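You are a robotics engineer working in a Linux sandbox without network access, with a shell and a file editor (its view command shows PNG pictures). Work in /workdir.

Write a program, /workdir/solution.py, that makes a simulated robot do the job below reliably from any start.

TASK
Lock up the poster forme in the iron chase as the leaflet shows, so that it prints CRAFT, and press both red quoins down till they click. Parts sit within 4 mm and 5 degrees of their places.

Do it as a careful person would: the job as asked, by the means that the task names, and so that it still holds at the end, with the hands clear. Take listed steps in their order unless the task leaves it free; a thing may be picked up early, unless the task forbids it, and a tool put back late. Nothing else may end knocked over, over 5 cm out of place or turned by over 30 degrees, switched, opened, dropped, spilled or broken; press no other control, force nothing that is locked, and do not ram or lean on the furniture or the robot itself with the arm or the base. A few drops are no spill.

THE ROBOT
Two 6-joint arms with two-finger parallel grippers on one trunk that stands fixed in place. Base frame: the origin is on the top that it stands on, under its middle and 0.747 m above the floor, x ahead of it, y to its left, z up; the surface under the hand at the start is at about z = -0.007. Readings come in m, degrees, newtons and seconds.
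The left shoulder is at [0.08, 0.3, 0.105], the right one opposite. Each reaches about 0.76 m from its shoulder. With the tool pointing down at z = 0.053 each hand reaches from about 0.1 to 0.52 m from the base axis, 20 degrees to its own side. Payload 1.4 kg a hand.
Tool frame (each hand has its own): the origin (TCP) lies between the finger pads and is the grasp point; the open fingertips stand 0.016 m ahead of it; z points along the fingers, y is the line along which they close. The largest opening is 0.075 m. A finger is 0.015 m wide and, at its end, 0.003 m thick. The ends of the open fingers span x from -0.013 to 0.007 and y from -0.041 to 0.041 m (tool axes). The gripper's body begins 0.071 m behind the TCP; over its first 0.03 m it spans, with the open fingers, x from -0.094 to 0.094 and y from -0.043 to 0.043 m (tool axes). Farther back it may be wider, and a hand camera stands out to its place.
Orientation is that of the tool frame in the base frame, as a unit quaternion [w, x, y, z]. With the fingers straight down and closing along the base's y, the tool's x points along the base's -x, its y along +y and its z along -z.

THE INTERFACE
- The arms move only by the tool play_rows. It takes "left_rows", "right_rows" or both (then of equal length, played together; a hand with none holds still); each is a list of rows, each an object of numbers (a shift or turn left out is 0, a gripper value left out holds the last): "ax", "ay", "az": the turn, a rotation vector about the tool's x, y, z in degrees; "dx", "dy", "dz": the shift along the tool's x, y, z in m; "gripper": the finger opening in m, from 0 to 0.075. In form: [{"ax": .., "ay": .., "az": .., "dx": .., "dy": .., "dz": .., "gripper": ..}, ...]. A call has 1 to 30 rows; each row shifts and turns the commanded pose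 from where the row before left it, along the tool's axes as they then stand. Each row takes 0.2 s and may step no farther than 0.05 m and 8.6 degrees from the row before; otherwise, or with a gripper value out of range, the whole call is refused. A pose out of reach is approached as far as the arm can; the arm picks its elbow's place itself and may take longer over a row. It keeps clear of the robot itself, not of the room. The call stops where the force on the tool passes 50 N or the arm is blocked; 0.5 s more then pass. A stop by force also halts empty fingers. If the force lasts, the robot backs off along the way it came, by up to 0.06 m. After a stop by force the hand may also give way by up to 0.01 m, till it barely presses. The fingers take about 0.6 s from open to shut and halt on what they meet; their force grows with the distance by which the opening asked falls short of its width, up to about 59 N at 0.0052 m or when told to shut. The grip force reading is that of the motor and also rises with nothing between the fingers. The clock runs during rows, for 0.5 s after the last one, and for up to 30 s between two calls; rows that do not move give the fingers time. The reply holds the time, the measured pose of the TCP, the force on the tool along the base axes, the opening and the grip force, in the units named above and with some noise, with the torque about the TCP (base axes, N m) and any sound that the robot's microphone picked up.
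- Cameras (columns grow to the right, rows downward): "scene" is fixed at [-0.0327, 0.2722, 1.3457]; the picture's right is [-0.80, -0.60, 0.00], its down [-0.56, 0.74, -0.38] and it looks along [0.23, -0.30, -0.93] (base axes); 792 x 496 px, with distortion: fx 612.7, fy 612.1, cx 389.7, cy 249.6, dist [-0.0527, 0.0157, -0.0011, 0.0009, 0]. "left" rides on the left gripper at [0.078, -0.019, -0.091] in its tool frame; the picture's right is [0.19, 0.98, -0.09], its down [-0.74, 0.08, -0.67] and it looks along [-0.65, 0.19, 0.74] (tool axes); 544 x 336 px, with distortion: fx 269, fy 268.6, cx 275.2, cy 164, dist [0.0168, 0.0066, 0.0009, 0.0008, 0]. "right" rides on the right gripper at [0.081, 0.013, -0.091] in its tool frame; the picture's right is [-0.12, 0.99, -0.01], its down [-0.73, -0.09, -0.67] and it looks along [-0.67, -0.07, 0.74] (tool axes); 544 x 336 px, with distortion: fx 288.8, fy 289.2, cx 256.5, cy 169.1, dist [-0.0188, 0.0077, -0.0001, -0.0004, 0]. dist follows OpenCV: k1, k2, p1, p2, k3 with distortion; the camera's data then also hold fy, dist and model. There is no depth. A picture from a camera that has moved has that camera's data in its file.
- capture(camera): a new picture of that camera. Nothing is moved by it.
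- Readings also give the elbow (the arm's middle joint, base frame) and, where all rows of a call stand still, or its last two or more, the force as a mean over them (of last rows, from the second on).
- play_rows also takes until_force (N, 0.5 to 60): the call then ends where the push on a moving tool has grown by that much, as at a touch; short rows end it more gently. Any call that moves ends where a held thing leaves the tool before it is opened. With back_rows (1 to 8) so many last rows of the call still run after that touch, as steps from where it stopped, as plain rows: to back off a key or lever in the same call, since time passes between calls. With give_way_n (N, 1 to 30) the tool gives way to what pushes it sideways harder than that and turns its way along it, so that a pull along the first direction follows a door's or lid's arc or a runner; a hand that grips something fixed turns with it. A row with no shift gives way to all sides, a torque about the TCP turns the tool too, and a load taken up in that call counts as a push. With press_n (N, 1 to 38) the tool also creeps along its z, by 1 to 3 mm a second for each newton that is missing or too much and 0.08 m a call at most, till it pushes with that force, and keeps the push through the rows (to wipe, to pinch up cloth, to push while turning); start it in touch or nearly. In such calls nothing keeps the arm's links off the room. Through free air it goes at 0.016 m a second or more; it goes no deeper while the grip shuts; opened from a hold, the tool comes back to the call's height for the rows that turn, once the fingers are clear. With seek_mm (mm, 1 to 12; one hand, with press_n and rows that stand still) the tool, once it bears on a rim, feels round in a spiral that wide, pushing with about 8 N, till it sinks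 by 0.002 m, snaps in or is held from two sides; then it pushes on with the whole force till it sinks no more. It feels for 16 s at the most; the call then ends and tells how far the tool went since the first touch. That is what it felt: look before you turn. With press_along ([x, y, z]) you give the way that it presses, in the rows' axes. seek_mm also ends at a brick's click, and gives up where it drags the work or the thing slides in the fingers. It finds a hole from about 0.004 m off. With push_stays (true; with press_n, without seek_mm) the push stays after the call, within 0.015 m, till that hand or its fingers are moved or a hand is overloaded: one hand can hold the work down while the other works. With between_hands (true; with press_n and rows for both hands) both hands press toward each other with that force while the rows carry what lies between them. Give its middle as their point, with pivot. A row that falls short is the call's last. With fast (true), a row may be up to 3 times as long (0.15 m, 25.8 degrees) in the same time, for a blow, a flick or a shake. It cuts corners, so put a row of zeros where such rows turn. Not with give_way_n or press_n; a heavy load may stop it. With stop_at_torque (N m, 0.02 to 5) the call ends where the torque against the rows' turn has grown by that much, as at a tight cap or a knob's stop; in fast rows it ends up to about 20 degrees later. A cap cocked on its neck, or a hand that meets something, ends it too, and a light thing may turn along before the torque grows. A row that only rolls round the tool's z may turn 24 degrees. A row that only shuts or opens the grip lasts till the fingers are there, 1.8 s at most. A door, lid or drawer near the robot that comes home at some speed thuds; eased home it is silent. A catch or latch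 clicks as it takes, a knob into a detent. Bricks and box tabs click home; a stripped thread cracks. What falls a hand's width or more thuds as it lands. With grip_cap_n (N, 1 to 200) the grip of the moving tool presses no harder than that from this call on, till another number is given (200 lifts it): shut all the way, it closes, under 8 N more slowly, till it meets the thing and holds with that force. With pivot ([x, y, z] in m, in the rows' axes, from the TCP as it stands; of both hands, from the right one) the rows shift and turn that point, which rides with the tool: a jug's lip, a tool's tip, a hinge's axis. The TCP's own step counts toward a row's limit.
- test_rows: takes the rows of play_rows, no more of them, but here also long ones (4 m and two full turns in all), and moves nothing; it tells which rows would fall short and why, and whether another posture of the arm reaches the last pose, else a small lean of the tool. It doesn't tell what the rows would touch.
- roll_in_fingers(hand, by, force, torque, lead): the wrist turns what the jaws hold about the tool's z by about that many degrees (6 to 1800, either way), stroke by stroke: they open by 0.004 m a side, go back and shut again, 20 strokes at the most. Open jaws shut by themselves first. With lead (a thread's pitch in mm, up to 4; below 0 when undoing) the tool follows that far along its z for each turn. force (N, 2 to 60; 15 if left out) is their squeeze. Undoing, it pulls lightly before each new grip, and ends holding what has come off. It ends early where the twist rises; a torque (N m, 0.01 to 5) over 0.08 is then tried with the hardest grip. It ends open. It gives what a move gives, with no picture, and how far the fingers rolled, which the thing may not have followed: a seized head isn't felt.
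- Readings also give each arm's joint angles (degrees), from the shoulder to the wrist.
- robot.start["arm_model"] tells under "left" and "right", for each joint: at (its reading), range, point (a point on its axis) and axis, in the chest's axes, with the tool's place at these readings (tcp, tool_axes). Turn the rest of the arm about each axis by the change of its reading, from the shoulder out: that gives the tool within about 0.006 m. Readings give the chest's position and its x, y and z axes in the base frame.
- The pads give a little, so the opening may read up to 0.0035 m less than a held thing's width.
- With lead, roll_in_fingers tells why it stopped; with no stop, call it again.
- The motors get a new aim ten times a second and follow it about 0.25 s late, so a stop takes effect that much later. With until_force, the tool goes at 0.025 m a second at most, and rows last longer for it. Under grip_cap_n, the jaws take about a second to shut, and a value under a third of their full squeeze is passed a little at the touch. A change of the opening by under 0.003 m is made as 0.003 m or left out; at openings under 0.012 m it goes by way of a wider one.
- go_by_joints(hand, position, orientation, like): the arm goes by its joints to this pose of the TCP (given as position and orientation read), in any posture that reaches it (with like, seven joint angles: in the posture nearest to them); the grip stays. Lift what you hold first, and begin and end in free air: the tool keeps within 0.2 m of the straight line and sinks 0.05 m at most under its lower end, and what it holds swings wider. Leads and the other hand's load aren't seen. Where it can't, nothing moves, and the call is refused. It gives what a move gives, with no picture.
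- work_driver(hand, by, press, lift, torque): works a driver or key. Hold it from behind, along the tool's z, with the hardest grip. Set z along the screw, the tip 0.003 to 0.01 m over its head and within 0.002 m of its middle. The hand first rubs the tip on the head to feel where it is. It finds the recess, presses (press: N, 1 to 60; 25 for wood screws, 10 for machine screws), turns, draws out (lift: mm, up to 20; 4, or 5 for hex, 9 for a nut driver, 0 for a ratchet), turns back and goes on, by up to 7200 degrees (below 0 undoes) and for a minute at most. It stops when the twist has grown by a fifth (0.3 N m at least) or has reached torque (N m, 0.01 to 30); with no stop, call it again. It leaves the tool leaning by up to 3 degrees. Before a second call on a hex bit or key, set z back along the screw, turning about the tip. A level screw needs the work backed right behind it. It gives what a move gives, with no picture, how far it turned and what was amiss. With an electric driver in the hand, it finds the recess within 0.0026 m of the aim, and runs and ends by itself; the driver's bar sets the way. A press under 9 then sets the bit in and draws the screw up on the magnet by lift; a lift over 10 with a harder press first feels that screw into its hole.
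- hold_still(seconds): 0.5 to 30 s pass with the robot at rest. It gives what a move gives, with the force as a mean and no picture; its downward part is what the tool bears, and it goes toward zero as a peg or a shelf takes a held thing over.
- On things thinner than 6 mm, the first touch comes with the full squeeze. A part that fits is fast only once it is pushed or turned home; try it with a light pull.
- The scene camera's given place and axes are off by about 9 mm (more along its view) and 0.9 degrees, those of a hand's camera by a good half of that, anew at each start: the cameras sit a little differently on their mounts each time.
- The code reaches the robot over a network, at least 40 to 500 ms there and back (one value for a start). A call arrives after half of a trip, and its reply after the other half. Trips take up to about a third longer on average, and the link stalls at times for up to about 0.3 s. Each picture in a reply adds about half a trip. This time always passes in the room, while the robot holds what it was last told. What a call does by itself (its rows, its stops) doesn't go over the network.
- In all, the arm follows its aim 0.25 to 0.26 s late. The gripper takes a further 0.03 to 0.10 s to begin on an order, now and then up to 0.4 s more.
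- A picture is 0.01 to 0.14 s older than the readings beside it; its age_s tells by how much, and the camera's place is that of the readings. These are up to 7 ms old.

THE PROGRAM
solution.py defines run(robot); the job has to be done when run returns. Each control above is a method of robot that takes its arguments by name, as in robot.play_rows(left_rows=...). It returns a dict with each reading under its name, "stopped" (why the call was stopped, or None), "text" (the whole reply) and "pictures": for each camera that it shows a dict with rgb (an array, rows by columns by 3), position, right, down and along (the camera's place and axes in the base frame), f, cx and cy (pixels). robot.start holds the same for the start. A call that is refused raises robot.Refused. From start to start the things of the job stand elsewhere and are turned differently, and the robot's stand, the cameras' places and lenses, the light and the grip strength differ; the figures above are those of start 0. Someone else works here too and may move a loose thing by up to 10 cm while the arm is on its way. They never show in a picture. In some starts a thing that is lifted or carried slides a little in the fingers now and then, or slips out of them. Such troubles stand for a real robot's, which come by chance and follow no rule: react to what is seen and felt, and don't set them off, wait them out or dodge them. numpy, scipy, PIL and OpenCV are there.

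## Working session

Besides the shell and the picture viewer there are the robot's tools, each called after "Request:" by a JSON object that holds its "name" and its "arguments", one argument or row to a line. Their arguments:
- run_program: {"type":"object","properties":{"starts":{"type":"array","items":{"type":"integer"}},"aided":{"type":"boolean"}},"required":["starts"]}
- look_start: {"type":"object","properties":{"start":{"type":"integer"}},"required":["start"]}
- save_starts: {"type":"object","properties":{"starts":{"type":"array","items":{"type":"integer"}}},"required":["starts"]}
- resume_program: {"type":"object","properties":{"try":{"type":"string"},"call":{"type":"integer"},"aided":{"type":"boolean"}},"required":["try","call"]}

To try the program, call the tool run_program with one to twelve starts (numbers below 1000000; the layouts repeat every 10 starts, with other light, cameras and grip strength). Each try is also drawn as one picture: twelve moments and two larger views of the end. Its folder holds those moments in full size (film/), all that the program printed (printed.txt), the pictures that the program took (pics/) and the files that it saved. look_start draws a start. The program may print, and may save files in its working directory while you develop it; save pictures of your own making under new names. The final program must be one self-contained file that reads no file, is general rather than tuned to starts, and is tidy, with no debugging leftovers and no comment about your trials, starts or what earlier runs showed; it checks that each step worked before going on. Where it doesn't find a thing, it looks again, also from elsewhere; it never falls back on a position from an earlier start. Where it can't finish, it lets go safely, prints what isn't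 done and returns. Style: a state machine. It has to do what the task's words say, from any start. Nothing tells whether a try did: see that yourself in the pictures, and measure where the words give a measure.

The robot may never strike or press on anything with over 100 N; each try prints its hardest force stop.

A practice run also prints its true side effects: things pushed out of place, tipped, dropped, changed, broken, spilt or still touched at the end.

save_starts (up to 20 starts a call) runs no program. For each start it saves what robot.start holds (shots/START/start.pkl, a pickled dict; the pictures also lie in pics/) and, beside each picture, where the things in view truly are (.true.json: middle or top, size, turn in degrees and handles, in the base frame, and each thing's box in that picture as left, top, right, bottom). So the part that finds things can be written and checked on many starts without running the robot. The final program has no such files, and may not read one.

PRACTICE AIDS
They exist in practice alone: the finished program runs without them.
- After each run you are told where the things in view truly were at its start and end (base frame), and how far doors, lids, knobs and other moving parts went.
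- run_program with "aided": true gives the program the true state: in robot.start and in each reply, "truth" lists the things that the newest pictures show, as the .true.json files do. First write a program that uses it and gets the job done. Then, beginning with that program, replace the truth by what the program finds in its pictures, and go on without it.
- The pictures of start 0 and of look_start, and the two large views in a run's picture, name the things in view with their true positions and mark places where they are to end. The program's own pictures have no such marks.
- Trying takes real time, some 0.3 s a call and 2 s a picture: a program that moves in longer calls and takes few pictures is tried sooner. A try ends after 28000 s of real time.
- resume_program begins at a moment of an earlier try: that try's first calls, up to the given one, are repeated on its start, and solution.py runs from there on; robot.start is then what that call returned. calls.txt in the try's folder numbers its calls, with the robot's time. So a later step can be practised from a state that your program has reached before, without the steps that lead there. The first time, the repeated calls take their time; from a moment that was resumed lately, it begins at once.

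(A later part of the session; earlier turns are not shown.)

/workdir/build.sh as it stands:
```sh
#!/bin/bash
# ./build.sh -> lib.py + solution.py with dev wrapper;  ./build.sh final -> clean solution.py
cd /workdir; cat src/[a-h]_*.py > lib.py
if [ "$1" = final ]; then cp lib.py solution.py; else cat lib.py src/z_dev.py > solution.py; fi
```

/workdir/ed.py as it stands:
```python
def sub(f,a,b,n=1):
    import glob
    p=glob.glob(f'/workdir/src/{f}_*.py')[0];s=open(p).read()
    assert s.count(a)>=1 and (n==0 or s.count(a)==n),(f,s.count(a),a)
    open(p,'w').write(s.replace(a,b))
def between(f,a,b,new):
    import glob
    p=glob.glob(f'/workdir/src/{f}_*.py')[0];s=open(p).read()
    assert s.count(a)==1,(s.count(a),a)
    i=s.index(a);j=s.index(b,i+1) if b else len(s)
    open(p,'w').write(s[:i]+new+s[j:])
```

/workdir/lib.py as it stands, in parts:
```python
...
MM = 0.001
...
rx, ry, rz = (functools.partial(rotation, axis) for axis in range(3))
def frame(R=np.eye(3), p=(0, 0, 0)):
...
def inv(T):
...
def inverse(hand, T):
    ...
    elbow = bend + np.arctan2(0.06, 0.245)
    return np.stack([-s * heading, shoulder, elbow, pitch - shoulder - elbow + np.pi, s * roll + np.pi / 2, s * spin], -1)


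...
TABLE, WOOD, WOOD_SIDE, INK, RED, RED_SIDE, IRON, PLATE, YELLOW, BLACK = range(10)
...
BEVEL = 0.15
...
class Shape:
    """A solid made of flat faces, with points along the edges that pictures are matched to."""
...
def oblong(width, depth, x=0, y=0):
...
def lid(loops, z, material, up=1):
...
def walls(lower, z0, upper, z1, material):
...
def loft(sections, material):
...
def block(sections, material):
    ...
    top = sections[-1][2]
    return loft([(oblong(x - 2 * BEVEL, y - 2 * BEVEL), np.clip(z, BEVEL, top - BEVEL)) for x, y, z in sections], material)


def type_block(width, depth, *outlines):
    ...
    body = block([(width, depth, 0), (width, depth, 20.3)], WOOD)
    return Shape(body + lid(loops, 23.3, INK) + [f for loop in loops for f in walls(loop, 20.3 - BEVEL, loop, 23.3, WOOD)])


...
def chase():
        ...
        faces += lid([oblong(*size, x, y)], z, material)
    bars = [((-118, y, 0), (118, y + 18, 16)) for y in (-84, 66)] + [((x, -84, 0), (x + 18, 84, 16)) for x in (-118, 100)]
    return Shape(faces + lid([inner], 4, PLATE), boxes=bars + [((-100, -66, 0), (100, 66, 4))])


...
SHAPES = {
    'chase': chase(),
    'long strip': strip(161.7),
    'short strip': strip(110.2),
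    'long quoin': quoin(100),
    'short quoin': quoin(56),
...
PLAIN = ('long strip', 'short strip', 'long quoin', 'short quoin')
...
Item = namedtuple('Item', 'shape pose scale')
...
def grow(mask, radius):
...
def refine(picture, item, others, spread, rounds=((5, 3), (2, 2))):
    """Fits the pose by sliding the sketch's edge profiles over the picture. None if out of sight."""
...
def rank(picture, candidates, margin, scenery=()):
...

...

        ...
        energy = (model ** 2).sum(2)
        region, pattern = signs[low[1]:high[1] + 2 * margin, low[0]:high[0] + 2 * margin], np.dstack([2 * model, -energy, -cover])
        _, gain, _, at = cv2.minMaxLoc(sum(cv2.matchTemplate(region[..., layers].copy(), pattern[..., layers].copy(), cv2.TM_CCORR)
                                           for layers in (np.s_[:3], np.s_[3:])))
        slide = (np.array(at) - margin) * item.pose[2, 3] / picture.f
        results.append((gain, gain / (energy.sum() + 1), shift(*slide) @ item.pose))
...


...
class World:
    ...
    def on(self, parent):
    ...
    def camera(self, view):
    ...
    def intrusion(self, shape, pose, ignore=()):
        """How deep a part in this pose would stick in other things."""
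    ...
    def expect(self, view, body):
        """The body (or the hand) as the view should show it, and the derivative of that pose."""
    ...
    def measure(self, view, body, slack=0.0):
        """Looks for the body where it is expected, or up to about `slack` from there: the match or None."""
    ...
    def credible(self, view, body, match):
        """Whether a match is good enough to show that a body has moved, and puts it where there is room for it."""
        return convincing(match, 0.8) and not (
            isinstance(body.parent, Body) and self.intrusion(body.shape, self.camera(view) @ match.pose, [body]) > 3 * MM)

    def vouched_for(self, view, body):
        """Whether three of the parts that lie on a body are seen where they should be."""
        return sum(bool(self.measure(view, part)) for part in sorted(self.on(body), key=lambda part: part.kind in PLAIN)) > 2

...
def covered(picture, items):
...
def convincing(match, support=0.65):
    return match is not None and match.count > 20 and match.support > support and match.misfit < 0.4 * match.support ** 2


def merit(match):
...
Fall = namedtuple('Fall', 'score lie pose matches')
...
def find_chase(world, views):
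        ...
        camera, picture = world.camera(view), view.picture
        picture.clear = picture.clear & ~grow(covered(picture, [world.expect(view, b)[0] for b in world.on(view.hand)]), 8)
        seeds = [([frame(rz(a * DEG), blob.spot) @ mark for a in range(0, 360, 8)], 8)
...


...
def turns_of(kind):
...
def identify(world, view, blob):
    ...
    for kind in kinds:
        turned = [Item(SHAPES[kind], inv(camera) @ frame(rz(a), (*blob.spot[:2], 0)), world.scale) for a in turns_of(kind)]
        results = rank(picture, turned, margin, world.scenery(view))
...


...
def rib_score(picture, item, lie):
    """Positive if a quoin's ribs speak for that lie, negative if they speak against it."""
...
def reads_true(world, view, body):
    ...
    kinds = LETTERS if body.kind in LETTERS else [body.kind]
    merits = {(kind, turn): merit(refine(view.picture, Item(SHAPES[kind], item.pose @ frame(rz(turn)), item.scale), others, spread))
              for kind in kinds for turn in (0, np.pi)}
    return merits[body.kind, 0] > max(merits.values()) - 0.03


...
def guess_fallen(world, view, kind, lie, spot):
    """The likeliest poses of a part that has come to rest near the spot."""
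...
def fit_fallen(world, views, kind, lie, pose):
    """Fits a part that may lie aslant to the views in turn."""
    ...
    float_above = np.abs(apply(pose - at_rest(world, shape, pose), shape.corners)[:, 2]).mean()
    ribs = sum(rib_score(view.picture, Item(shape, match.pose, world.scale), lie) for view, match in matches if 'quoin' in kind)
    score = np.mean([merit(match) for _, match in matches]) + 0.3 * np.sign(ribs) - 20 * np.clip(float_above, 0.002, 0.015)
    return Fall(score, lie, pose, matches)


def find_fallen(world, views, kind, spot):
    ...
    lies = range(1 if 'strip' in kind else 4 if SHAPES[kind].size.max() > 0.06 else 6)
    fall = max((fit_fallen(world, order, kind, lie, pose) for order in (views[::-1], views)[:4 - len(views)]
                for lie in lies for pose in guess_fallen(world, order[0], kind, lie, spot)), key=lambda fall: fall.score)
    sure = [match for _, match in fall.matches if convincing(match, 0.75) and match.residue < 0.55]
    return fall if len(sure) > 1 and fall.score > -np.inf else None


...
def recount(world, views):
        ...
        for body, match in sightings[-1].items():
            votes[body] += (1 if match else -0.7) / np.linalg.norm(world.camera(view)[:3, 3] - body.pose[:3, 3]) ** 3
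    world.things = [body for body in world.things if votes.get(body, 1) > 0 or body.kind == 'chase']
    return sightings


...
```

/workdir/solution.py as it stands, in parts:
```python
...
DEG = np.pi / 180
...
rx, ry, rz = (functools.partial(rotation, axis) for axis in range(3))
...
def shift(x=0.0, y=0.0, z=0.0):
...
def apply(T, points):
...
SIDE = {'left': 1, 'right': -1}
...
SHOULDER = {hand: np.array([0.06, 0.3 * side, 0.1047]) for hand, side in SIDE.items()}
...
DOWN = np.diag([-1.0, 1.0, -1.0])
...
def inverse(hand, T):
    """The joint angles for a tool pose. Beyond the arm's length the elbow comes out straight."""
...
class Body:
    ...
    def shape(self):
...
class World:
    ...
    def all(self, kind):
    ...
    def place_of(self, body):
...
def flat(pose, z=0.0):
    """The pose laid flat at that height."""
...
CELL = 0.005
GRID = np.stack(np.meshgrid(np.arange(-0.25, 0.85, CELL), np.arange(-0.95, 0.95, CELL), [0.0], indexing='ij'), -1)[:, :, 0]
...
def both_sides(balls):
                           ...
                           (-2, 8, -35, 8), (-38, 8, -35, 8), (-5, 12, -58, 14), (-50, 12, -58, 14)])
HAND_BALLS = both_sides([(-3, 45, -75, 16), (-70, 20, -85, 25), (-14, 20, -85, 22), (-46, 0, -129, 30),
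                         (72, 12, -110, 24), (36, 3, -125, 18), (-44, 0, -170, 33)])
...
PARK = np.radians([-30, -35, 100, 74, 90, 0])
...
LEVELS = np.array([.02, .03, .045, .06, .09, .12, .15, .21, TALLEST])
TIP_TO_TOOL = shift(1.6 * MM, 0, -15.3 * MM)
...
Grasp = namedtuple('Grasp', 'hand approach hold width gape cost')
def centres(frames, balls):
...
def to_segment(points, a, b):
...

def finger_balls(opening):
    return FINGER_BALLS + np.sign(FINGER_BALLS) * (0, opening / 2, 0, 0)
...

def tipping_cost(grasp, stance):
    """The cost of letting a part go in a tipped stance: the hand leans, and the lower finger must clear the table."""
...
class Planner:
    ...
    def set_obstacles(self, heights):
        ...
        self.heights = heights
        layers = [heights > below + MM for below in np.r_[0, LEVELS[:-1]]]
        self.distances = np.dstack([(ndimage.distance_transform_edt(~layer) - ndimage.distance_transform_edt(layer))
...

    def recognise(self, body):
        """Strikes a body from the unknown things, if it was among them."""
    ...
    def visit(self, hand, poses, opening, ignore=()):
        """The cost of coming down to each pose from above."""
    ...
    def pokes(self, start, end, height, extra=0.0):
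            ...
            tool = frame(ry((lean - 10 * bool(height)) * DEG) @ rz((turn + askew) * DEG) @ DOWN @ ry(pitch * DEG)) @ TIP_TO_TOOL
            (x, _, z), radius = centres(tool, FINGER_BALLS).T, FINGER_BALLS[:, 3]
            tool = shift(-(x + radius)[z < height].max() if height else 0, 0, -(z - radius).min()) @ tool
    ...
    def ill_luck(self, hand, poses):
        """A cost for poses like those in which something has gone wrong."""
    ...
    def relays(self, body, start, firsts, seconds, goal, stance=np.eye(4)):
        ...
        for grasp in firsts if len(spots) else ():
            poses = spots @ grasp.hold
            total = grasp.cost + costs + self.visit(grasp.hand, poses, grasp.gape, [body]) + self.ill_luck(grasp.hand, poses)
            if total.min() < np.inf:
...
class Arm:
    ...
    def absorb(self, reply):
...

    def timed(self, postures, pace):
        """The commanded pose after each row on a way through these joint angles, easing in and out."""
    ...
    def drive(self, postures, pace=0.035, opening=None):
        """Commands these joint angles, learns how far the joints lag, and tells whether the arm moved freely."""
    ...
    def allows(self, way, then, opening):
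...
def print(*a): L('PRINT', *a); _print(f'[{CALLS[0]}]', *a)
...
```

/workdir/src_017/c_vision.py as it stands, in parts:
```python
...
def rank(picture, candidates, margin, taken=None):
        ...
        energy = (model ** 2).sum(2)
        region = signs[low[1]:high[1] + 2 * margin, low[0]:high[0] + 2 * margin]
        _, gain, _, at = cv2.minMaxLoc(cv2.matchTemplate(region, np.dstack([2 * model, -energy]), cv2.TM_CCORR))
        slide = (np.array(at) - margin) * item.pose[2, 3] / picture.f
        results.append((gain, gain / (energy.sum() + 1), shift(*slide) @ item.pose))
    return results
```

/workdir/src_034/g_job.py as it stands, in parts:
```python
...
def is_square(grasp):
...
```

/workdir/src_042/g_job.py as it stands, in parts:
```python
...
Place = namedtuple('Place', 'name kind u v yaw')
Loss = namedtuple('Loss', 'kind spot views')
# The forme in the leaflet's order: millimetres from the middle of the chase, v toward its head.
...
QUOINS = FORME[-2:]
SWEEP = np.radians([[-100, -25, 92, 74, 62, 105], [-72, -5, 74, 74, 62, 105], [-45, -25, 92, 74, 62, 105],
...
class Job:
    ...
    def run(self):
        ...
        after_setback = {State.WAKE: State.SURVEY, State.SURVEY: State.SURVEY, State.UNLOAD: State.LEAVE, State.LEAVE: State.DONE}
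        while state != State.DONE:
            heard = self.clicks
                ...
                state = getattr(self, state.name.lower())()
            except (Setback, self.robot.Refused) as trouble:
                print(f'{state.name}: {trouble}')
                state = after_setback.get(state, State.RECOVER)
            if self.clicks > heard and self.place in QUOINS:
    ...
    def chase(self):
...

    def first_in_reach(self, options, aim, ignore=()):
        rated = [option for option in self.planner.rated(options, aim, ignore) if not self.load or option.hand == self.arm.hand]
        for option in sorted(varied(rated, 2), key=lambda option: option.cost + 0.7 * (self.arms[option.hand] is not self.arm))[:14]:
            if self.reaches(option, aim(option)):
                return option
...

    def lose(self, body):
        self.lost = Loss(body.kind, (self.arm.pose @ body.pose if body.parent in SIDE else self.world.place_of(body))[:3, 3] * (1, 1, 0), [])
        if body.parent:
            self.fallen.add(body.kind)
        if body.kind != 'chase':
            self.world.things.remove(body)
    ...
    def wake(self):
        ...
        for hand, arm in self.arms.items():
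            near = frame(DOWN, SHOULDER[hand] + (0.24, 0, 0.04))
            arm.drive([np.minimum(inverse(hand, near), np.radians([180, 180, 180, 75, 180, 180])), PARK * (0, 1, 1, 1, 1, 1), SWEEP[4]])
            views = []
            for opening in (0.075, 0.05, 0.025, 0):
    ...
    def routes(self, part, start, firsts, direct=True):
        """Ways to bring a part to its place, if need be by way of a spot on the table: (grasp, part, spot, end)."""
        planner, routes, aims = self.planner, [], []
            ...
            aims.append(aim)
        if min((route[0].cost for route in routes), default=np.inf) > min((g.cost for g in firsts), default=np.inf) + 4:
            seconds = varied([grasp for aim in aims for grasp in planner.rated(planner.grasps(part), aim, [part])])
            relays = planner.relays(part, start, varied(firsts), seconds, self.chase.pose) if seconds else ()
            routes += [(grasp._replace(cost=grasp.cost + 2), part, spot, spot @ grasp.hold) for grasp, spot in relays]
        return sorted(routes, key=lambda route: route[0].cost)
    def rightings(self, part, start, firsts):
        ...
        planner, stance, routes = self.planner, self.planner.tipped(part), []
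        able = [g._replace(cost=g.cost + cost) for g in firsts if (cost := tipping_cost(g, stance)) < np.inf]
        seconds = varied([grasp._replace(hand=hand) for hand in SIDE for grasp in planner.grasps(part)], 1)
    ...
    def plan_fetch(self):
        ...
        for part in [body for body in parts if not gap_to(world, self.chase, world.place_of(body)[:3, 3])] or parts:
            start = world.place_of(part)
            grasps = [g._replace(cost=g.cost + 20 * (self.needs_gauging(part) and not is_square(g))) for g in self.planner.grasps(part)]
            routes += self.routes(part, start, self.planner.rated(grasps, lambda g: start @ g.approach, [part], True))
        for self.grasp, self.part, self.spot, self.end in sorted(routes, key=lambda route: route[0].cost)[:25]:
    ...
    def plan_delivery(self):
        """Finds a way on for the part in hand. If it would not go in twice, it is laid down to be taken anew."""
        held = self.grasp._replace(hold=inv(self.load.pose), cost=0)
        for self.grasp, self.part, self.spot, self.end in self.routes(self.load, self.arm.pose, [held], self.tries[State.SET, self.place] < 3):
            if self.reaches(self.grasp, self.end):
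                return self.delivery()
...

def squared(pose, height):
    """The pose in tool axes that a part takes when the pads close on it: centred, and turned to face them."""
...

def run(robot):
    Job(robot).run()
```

```bash
cd /workdir; export OMP_NUM_THREADS=1; cp -r src src_043; ./build.sh; cp lib.py /tmp/before.py; python3 - <<'E'
from ed import *
sub('a',"""    return np.stack([-s * heading, shoulder, elbow, pitch - shoulder - elbow + np.pi, s * roll + np.pi / 2, s * spin], -1)""",
"""    nod = pitch - shoulder - elbow + np.pi
    return np.stack([-s * heading, shoulder, elbow, nod, s * roll + np.pi / 2, s * spin], -1)""")
sub('b',"""    return loft([(oblong(x - 2 * BEVEL, y - 2 * BEVEL), np.clip(z, BEVEL, top - BEVEL)) for x, y, z in sections], material)""",
"""    trimmed = [(oblong(x - 2 * BEVEL, y - 2 * BEVEL), np.clip(z, BEVEL, top - BEVEL)) for x, y, z in sections]
    return loft(trimmed, material)""")
sub('b',"""    return Shape(body + lid(loops, 23.3, INK) + [f for loop in loops for f in walls(loop, 20.3 - BEVEL, loop, 23.3, WOOD)])""",
"""    relief = [face for loop in loops for face in walls(loop, 20.3 - BEVEL, loop, 23.3, WOOD)]
    return Shape(body + lid(loops, 23.3, INK) + relief)""")
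sub('b',"""    bars = [((-118, y, 0), (118, y + 18, 16)) for y in (-84, 66)] + [((x, -84, 0), (x + 18, 84, 16)) for x in (-118, 100)]""",
"""    bars = [((-118, y, 0), (118, y + 18, 16)) for y in (-84, 66)]
    bars += [((x, -84, 0), (x + 18, 84, 16)) for x in (-118, 100)]""")
sub('c',"""        region, pattern = signs[low[1]:high[1] + 2 * margin, low[0]:high[0] + 2 * margin], np.dstack([2 * model, -energy, -cover])
        _, gain, _, at = cv2.minMaxLoc(sum(cv2.matchTemplate(region[..., layers].copy(), pattern[..., layers].copy(), cv2.TM_CCORR)
                                           for layers in (np.s_[:3], np.s_[3:])))
""","""        region = signs[low[1]:high[1] + 2 * margin, low[0]:high[0] + 2 * margin]
        pattern = np.dstack([2 * model, -energy, -cover])
        gains = sum(cv2.matchTemplate(region[..., layers].copy(), pattern[..., layers].copy(), cv2.TM_CCORR)
                    for layers in (np.s_[:3], np.s_[3:]))
        _, gain, _, at = cv2.minMaxLoc(gains)
""")
sub('d',"""        return convincing(match, 0.8) and not (
            isinstance(body.parent, Body) and self.intrusion(body.shape, self.camera(view) @ match.pose, [body]) > 3 * MM)
""","""        if not convincing(match, 0.8):
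            return False
        pose = self.camera(view) @ match.pose
        return not isinstance(body.parent, Body) or self.intrusion(body.shape, pose, [body]) <= 3 * MM
""")
sub('d',"""        return sum(bool(self.measure(view, part)) for part in sorted(self.on(body), key=lambda part: part.kind in PLAIN)) > 2""",
"""        parts = sorted(self.on(body), key=lambda part: part.kind in PLAIN)
        return sum(bool(self.measure(view, part)) for part in parts) > 2""")
sub('d',"""    return match is not None and match.count > 20 and match.support > support and match.misfit < 0.4 * match.support ** 2""",
"""    return bool(match) and match.count > 20 and match.support > support and match.misfit < 0.4 * match.support ** 2""")
sub('d',"""        picture.clear = picture.clear & ~grow(covered(picture, [world.expect(view, b)[0] for b in world.on(view.hand)]), 8)""",
"""        held = [world.expect(view, body)[0] for body in world.on(view.hand)]
        picture.clear = picture.clear & ~grow(covered(picture, held), 8)""")
sub('d',"""        turned = [Item(SHAPES[kind], inv(camera) @ frame(rz(a), (*blob.spot[:2], 0)), world.scale) for a in turns_of(kind)]""",
"""        poses = inv(camera) @ frame(rz(turns_of(kind)), (*blob.spot[:2], 0))
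        turned = [Item(SHAPES[kind], pose, world.scale) for pose in poses]""")
sub('d',"""    merits = {(kind, turn): merit(refine(view.picture, Item(SHAPES[kind], item.pose @ frame(rz(turn)), item.scale), others, spread))
              for kind in kinds for turn in (0, np.pi)}
""","""    readings = {(kind, turn): Item(SHAPES[kind], item.pose @ frame(rz(turn)), item.scale)
                for kind in kinds for turn in (0, np.pi)}
    merits = {key: merit(refine(view.picture, reading, others, spread)) for key, reading in readings.items()}
""")
sub('d',"""    ribs = sum(rib_score(view.picture, Item(shape, match.pose, world.scale), lie) for view, match in matches if 'quoin' in kind)
    score = np.mean([merit(match) for _, match in matches]) + 0.3 * np.sign(ribs) - 20 * np.clip(float_above, 0.002, 0.015)
    return Fall(score, lie, pose, matches)
""","""    ribs = sum(rib_score(view.picture, Item(shape, match.pose, world.scale), lie)
               for view, match in matches if 'quoin' in kind)
    likeness = np.mean([merit(match) for _, match in matches])
    return Fall(likeness + 0.3 * np.sign(ribs) - 20 * np.clip(float_above, 0.002, 0.015), lie, pose, matches)
""")
sub('d',"""    fall = max((fit_fallen(world, order, kind, lie, pose) for order in (views[::-1], views)[:4 - len(views)]
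                for lie in lies for pose in guess_fallen(world, order[0], kind, lie, spot)), key=lambda fall: fall.score)
""","""    falls = [fit_fallen(world, order, kind, lie, pose) for order in (views[::-1], views)[:4 - len(views)]
             for lie in lies for pose in guess_fallen(world, order[0], kind, lie, spot)]
    fall = max(falls, key=lambda fall: fall.score)
""")
sub('d',"""            votes[body] += (1 if match else -0.7) / np.linalg.norm(world.camera(view)[:3, 3] - body.pose[:3, 3]) ** 3
""" if False else "zzzz","zzzz") if False else None
E
awk 'length>120 {print FILENAME":"FNR": "$0}' src/[a-h]_*.py | sed 's/^src.//; s/_[a-z]*.py//'
```

```text
d:563: GRID = np.stack(np.meshgrid(np.arange(-0.25, 0.85, CELL), np.arange(-0.95, 0.95, CELL), [0.0], indexing='ij'), -1)[:, :, 0]
e:10: FINGER_BALLS = both_sides([(3, 1.3, 14, 1.5), (-7.5, 1.3, 14, 1.5), (-11, 1.6, 9.5, 1.8), (3, 2, 5, 2), (-14.5, 2, 5, 2),
e:70:             to_segment(points, (-.011, 0, 0), (-.063, 0, 0.8)) - 0.026, to_segment(points, (0, 0, 0), (0, 0, .032)) - 0.044]
e:82:         """Takes in the heights of unknown things. The strip on which the robot stands is low, but for the arms' feet."""
e:90:                                     if layer.any() else np.full(layer.shape, 200) for layer in layers]).astype('f4') * CELL
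e:112:             fingers = np.vstack([fingers, np.pad(apply(load.pose, load.shape.points[::12] * world.scale), ((0, 0), (0, 1)))])
e:147:         """The ways to bring shut fingers from one frame to the next. With a height, they push a face that high along x."""
e:148:         for turn, askew, lean, pitch in itertools.product((90, -90), (0, -20, 20, -45, 45), (0, -10, 10), range(-32, 33, 8)):
e:149:             tool = frame(ry((lean - 10 * bool(height)) * DEG) @ rz((turn + askew) * DEG) @ DOWN @ ry(pitch * DEG)) @ TIP_TO_TOOL
e:152:             cost = (askew / 18) ** 2 + ((lean / 10) ** 2 + (pitch / 20) ** 2 if height else (lean ** 2 + pitch ** 2) / 25)
e:203:         outline = np.array(list(itertools.product(np.linspace(-1, 1, 3 + int(half[0] / 0.012)), (-1, 0, 1), [0.1]))) * half
e:227:             total = grasp.cost + costs + self.visit(grasp.hand, poses, grasp.gape, [body]) + self.ill_luck(grasp.hand, poses)
f:44:             self.absorb(self.robot.go_by_joints(hand=self.hand, position=self.command[:3, 3].tolist(), orientation=[w, x, y, z],
f:124:         return next((way for way in itertools.islice(ways, 3 if then else 7) if self.allows(way, [goal, *then], opening)), None)
f:139:         """Goes straight to the goal, then corrects until the tool is `within` reach of it or something is in the way."""
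f:158:         """Pushes down with one force after the other, and tells whether something clicked. Stops if the fingers skid."""
g:21: PATIENCE = {State.SURVEY: 4, State.CHOOSE: 60, State.SEARCH: 30, State.PICK: 14, State.PRESS: 9, State.CHECK: 4, State.RECOVER: 12}
g:37:         after_setback = {State.WAKE: State.SURVEY, State.SURVEY: State.SURVEY, State.UNLOAD: State.LEAVE, State.LEAVE: State.DONE}
g:94:             leeway = 1.3 + 0.15 * pushes if place in QUOINS else min((1.2 if place is filled[-1] else 2.2) + 0.4 * pushes, 3.2)
g:124:         rated = [option for option in self.planner.rated(options, aim, ignore) if not self.load or option.hand == self.arm.hand]
g:125:         for option in sorted(varied(rated, 2), key=lambda option: option.cost + 0.7 * (self.arms[option.hand] is not self.arm))[:14]:
g:152:         self.lost = Loss(body.kind, (self.arm.pose @ body.pose if body.parent in SIDE else self.world.place_of(body))[:3, 3] * (1, 1, 0), [])
g:175:         if not self.observe(self.chase).get(part) and not self.observe(self.chase, self.overlook(self.chase.pose[:3, 3])).get(part):
g:184:             arm.drive([np.minimum(inverse(hand, near), np.radians([180, 180, 180, 75, 180, 180])), PARK * (0, 1, 1, 1, 1, 1), SWEEP[4]])
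g:227:             routes += [(grasp, part, None, aim(grasp)) for grasp in varied(planner.rated(firsts, aim, [part])) if direct]
g:242:             routes += [(grasp._replace(cost=grasp.cost + extra), part, spot, spot @ grasp.hold) for grasp, spot in relays]
g:264:             grasps = [g._replace(cost=g.cost + 20 * (self.needs_gauging(part) and not is_square(g))) for g in self.planner.grasps(part)]
g:267:             if self.reaches(self.grasp, world.place_of(self.part) @ self.grasp.approach) and self.reaches(self.grasp, self.end):
g:274:         for self.grasp, self.part, self.spot, self.end in self.routes(self.load, self.arm.pose, [held], self.tries[State.SET, self.place] < 3):
g:387:         for behind, level, cost in [(4.5 * MM, 6 * MM, 0), (2 * MM, 8 * MM, 0), (4.5 * MM, (height + 12 * MM) / 2 - MM, 3)]:
g:388:             start, end = (heading @ shift(x - length / 2, now[1], due[2] + level) for x in (now[0] - behind, due[0] + beyond))
g:467:         undone = [f'the {place.name} is not ' + ('checked' if self.occupant(place) else 'set') for place in FORME if place not in self.confirmed]
```

```bash
cd /workdir; export OMP_NUM_THREADS=1; python3 - <<'E'
from ed import *
sub('d',"""GRID = np.stack(np.meshgrid(np.arange(-0.25, 0.85, CELL), np.arange(-0.95, 0.95, CELL), [0.0], indexing='ij'), -1)[:, :, 0]""",
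"""GRID = np.dstack(np.meshgrid(np.arange(-0.25, 0.85, CELL), np.arange(-0.95, 0.95, CELL), [0.0], indexing='ij'))""")
between('e',"FINGER_BALLS = both_sides","HAND_BALLS = both_sides","""FINGER_BALLS = both_sides([(3, 1.3, 14, 1.5), (-7.5, 1.3, 14, 1.5), (-11, 1.6, 9.5, 1.8), (3, 2, 5, 2),
                           (-14.5, 2, 5, 2), (-18, 2.5, 0, 2.5), (-23, 3, -6, 3), (2, 3.5, -13, 3.5),
                           (-28, 3.5, -13, 3.5), (-2, 8, -35, 8), (-38, 8, -35, 8), (-5, 12, -58, 14),
                           (-50, 12, -58, 14)])
""")
sub('e',"""- 0.026, to_segment(points, (0, 0, 0)""","""- 0.026,
            to_segment(points, (0, 0, 0)""")
sub('e','''"""Takes in the heights of unknown things. The strip on which the robot stands is low, but for the arms' feet."""''',
'''"""Takes in the heights of unknown things. The robot's own stand is low, but for the arms' feet."""''')
between('e',"        layers = [heights > below","    def recognise","""        self.distances = np.dstack([signed_distance(heights > below + MM) for below in np.r_[0, LEVELS[:-1]]])

""")
sub('e',"""def finger_balls(opening):""",'''def signed_distance(mask):
    """How far each cell of the grid is from the mask; negative inside it."""
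    if not mask.any():
        return np.ones(mask.shape, 'f4')
    return np.float32(ndimage.distance_transform_edt(~mask) - ndimage.distance_transform_edt(mask)) * CELL


def finger_balls(opening):''')
sub('e',"""            fingers = np.vstack([fingers, np.pad(apply(load.pose, load.shape.points[::12] * world.scale), ((0, 0), (0, 1)))])""",
"""            outline = apply(load.pose, load.shape.points[::12] * world.scale)
            fingers = np.vstack([fingers, np.pad(outline, ((0, 0), (0, 1)))])""")
between('e','''        """The ways to bring shut fingers''',"            (x, _, z), radius",'''        """The ways to bring shut fingers from one frame to the next.

        With a height, they push a face that high along x. Without, they press down, and skid unless upright.
        """
        ways = itertools.product((90, -90), (0, -20, 20, -45, 45), (0, -10, 10), range(-32, 33, 8))
        for turn, askew, lean, pitch in ways:
            attitude = ry((lean - 10 * bool(height)) * DEG) @ rz((turn + askew) * DEG) @ DOWN @ ry(pitch * DEG)
            tool = frame(attitude) @ TIP_TO_TOOL
''')
sub('e',"""            cost = (askew / 18) ** 2 + ((lean / 10) ** 2 + (pitch / 20) ** 2 if height else (lean ** 2 + pitch ** 2) / 25)
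            yield Grasp(None, start @ tool, end @ tool, 0, 0, cost + extra)""",
"""            slant = (lean / 10) ** 2 + (pitch / 20) ** 2 if height else (lean ** 2 + pitch ** 2) / 25
            yield Grasp(None, start @ tool, end @ tool, 0, 0, (askew / 18) ** 2 + slant + extra)""")
sub('e',"""        outline = np.array(list(itertools.product(np.linspace(-1, 1, 3 + int(half[0] / 0.012)), (-1, 0, 1), [0.1]))) * half
        points = centres(spots, outline)""","""        lengthwise = np.linspace(-1, 1, 3 + int(half[0] / 0.012))
        points = centres(spots, np.array(list(itertools.product(lengthwise, (-1, 0, 1), [0.1]))) * half)""")
sub('e',"""            poses = spots @ grasp.hold
            total = grasp.cost + costs + self.visit(grasp.hand, poses, grasp.gape, [body]) + self.ill_luck(grasp.hand, poses)""",
"""            hand, poses = grasp.hand, spots @ grasp.hold
            total = grasp.cost + costs + self.visit(hand, poses, grasp.gape, [body]) + self.ill_luck(hand, poses)""")
between('f',"            self.absorb(self.robot.go_by_joints(","    def timed","""            self.absorb(self.robot.go_by_joints(
                hand=self.hand, position=self.command[:3, 3].tolist(), orientation=[w, x, y, z],
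                like=np.insert(np.degrees(self.joints), 2, 0).tolist()))

""")
sub('f',"""        return next((way for way in itertools.islice(ways, 3 if then else 7) if self.allows(way, [goal, *then], opening)), None)""",
"""        best = itertools.islice(ways, 3 if then else 7)
        return next((way for way in best if self.allows(way, [goal, *then], opening)), None)""")
sub('f',"Goes straight to the goal, then corrects until the tool is `within` reach of it or something is in the way.","Goes straight to the goal, then corrects until the tool is `within` that of it or is held up.")
sub('f',"Pushes down with one force after the other, and tells whether something clicked. Stops if the fingers skid.","Pushes down with each force in turn, and tells whether something clicked. Stops if the hand skids.")
sub('g',"""State.PICK: 14, State.PRESS: 9, State.CHECK""","""State.PICK: 14, State.PRESS: 9,
            State.CHECK""")
sub('g',"""State.RECOVER: 12}
""","""State.RECOVER: 12}
# Where a setback leads, if not to RECOVER.
AFTER_SETBACK = {State.WAKE: State.SURVEY, State.SURVEY: State.SURVEY, State.UNLOAD: State.LEAVE,
                 State.LEAVE: State.DONE}
""")
between('g',"        after_setback = {","        while state","")
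sub('g',"after_setback.get","AFTER_SETBACK.get")
sub('g',"except (Setback, self.robot.Refused) as trouble:","except (Setback, self.robot.Refused, np.linalg.LinAlgError, cv2.error) as trouble:")
sub('g',"""            leeway = 1.3 + 0.15 * pushes if place in QUOINS else min((1.2 if place is filled[-1] else 2.2) + 0.4 * pushes, 3.2)
            locked = place in self.clicked or self.clicked and place not in QUOINS
""","""            if place in QUOINS:
                locked, leeway = place in self.clicked, 1.3 + 0.15 * pushes
            else:
                locked, leeway = bool(self.clicked), min((1.2 if place is filled[-1] else 2.2) + 0.4 * pushes, 3.2)
""")
between('g',"    def first_in_reach","            if self.reaches(option",'''    def first_in_reach(self, options, aim):
        """The best option whose tool pose aim(option) a hand reaches. The hand at work is preferred."""
        rated = [option for option in self.planner.rated(options, aim) if not self.load or option.hand == self.arm.hand]
        best = sorted(varied(rated, 2), key=lambda option: option.cost + 0.7 * (self.arms[option.hand] is not self.arm))
        for option in best[:14]:
''')
between('g',"    def lose(self, body):","        if body.parent:\n            self.fallen",'''    def lose(self, body):
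        """Notes that a thing has to be searched for, and gives the setback that says so."""
        pose = self.arm.pose @ body.pose if body.parent in SIDE else self.world.place_of(body)
        self.lost = Loss(body.kind, flat(pose)[:3, 3], [])
''')
sub('g',"""        if not self.observe(self.chase).get(part) and not self.observe(self.chase, self.overlook(self.chase.pose[:3, 3])).get(part):
""","""        if self.observe(self.chase).get(part):
            return
        if not self.observe(self.chase, self.overlook(self.chase.pose[:3, 3])).get(part):
""")
sub('g',"""            near = frame(DOWN, SHOULDER[hand] + (0.24, 0, 0.04))
            arm.drive([np.minimum(inverse(hand, near), np.radians([180, 180, 180, 75, 180, 180])), PARK * (0, 1, 1, 1, 1, 1), SWEEP[4]])
""","""            near = inverse(hand, frame(DOWN, SHOULDER[hand] + (0.24, 0, 0.04)))
            near[3] = min(near[3], 75 * DEG)
            arm.drive([near, PARK * (0, 1, 1, 1, 1, 1), SWEEP[4]])
""")
sub('g',"""            routes += [(grasp, part, None, aim(grasp)) for grasp in varied(planner.rated(firsts, aim, [part])) if direct]
""","""            if direct:
                routes += [Route(grasp, part, None, aim(grasp)) for grasp in varied(planner.rated(firsts, aim, [part]))]
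""")
sub('g',"""            routes += [(grasp._replace(cost=grasp.cost + 2), part, spot, spot @ grasp.hold) for grasp, spot in relays]""",
"""            routes += [Route(dearer(grasp, 2), part, spot, spot @ grasp.hold) for grasp, spot in relays]""")
sub('g',"""            routes += [(grasp._replace(cost=grasp.cost + extra), part, spot, spot @ grasp.hold) for grasp, spot in relays]""",
"""            routes += [Route(dearer(grasp, extra), part, spot, spot @ grasp.hold) for grasp, spot in relays]""")
sub('g',"able = [g._replace(cost=g.cost + cost) for g in firsts if (cost := tipping_cost(g, stance)) < np.inf]","able = [dearer(grasp, cost) for grasp in firsts if (cost := tipping_cost(grasp, stance)) < np.inf]")
sub('g',"""            start = world.place_of(part)
            grasps = [g._replace(cost=g.cost + 20 * (self.needs_gauging(part) and not is_square(g))) for g in self.planner.grasps(part)]
""","""            start, gauging = world.place_of(part), self.needs_gauging(part)
            grasps = [dearer(grasp, 20 * (gauging and not is_square(grasp))) for grasp in self.planner.grasps(part)]
""")
sub('g',"""            if self.reaches(self.grasp, world.place_of(self.part) @ self.grasp.approach) and self.reaches(self.grasp, self.end):
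""","""            poses = world.place_of(self.part) @ self.grasp.approach, self.end
            if all(self.reaches(self.grasp, pose) for pose in poses):
""")
sub('g',"""        held = self.grasp._replace(hold=inv(self.load.pose), cost=0)
        for self.grasp, self.part, self.spot, self.end in self.routes(self.load, self.arm.pose, [held], self.tries[State.SET, self.place] < 3):
""","""        held, direct = self.grasp._replace(hold=inv(self.load.pose), cost=0), self.tries[State.SET, self.place] < 3
        for self.grasp, self.part, self.spot, self.end in self.routes(self.load, self.arm.pose, [held], direct):
""")
sub('g',"If it would not go in twice, it is laid down to be taken anew.","If it keeps failing to go in, it is laid down to be taken anew.")
sub('g',"""        for behind, level, cost in [(4.5 * MM, 6 * MM, 0), (2 * MM, 8 * MM, 0), (4.5 * MM, (height + 12 * MM) / 2 - MM, 3)]:
            start, end = (heading @ shift(x - length / 2, now[1], due[2] + level) for x in (now[0] - behind, due[0] + beyond))
""","""        for behind, level, cost in [(4.5 * MM, 6 * MM, 0), (2 * MM, 8 * MM, 0), (4.5 * MM, height / 2 + 5 * MM, 3)]:
            track = heading @ shift(-length / 2, now[1], due[2] + level)
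            start, end = track @ shift(now[0] - behind), track @ shift(due[0] + beyond)
""")
sub('g',"""        undone = [f'the {place.name} is not ' + ('checked' if self.occupant(place) else 'set') for place in FORME if place not in self.confirmed]
""",'''        """Says how the job stands, and takes the hand clear."""
        undone = [f'the {place.name} is not ' + ('checked' if self.occupant(place) else 'set')
                  for place in FORME if place not in self.confirmed]
''')
import re
s=open('src/g_job.py').read().replace('route[0].cost','route.grasp.cost')
s=s.replace("Loss = namedtuple(","Route = namedtuple('Route', 'grasp part spot end')\nLoss = namedtuple(").replace(" on the table: (grasp, part, spot, end)."," on the table.")
i,j=s.index('def squared('),s.index('def run(robot)');helpers=s[i:j];s=s[:i]+s[j:]
open('src/g_job.py','w').write(s)
sub('e',"def tipping_cost(",'''def dearer(grasp, extra):
    return grasp._replace(cost=grasp.cost + extra)


'''+helpers+"def tipping_cost(")
E
./build.sh final; awk 'length>120 {print FILENAME":"FNR": "$0}' solution.py; python3 -m pyflakes solution.py 2>&1 | head; python3 - <<'E'
import ast,collections,re
s=open('/workdir/solution.py').read();t=ast.parse(s)
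names=[n.name for n in ast.walk(t) if isinstance(n,(ast.FunctionDef,ast.ClassDef))]+[x.id for n in t.body if isinstance(n,ast.Assign) for tg in n.targets for x in ast.walk(tg) if isinstance(x,ast.Name)]+[n.attr for n in ast.walk(t) if isinstance(n,ast.Attribute) and isinstance(n.ctx,ast.Store)]
print([n for n in set(names) if len(re.findall(r'\b'+n+r'\b',s,re.I))<2])
import sys;sys.path+=['/tmp','/workdir'];import before,lib,numpy as np
print((before.GRID==lib.GRID).all(),before.GRID.shape==lib.GRID.shape,(before.FINGER_BALLS==lib.FINGER_BALLS).all(),len(s.splitlines()))
E
python3 t8.py 28_205 32
```

```text
solution.py:1973:         if min((route.grasp.cost for route in routes), default=np.inf) > min((g.cost for g in firsts), default=np.inf) + 4:
python3.13: No module named pyflakes
[]
True True True 2223
head strip State.PICK right w 17 gape 18 cost 0.0 None 1.5s
letter T State.PICK right w 30 gape 18 cost 2.0 None 1.1s
letter F State.PICK left w 52 gape 18 cost 0.6 None 0.2s
letter A State.PICK left w 39 gape 18 cost 2.0 None 0.2s
letter R State.PICK left w 35 gape 18 cost 2.1 None 0.2s
letter C State.PICK right w 32 gape 18 cost 0.0 None 0.8s
arrow State.PICK right w 26 gape 18 cost 3.3 [ 0.33 -0.4 ] 1.7s
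foot strip State.PICK right w 17 gape 18 cost 0.0 None 0.8s
side strip State.PICK right w 17 gape 18 cost 0.1 None 0.3s
side quoin State.PICK right w 58 gape 18 cost 0.2 None 0.7s
foot quoin State.PICK right w 20 gape 18 cost 2.5 None 1.5s
```

```bash
cd /workdir; export OMP_NUM_THREADS=1; python3 - <<'E'
from ed import *
sub('g',"""        if min((route.grasp.cost for route in routes), default=np.inf) > min((g.cost for g in firsts), default=np.inf) + 4:
""","""        easiest = min((grasp.cost for grasp in firsts), default=np.inf)
        if min((route.grasp.cost for route in routes), default=np.inf) > easiest + 4:
""")
E
./build.sh final; cat > undef.py <<'E'
import symtable,builtins,lib
def walk(t):
    for s in t.get_symbols():
        if s.is_global() and s.is_referenced() and not hasattr(lib,s.get_name()) and not hasattr(builtins,s.get_name()): print('undefined',t.get_name(),s.get_name())
        if t.get_type()=='function' and s.is_local() and not s.is_referenced() and s.get_name() not in('_','self','.0') and not any(s.get_name() in [x.get_name() for x in c.get_symbols()] for c in t.get_children()): print('unused',t.get_name(),s.get_name())
    for c in t.get_children(): walk(c)
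walk(symtable.symtable(open('lib.py').read(),'lib','exec'))
E
python3 undef.py | tr '\n' ';'; awk 'length>120' solution.py; ls runs/043_start54; cp -r src src_044
```

```text
undefined top hand;undefined top side;unused joint_axes L;unused oblong width;unused oblong depth;unused oblong x;unused oblong y;unused raised z;unused lid z;unused walls material;unused block top;unused shape_of foot;unused draw corner;unused all kind;unused on parent;unused linearised twists;unused scenery but;unused scenery camera;unused scenery held;unused find_chase mark;unused identify hue;unused rib_score picture;unused rib_score item;unused reads_true others;unused reads_true spread;unused guess_fallen spot;unused find_fallen world;unused find_fallen spot;unused find_fallen lies;unused varied count;unused rated aim;unused paths count;unused timed times;unused play row;unused approach step;unused survey postures;unused rightings cost;unused rightings extra;unused plan_fetch taken;unused plan_fetch gauging;undefined top height;calls.txt
film
film.png
log.txt
pics
printed.txt
snaps.pkl
solution.py
```

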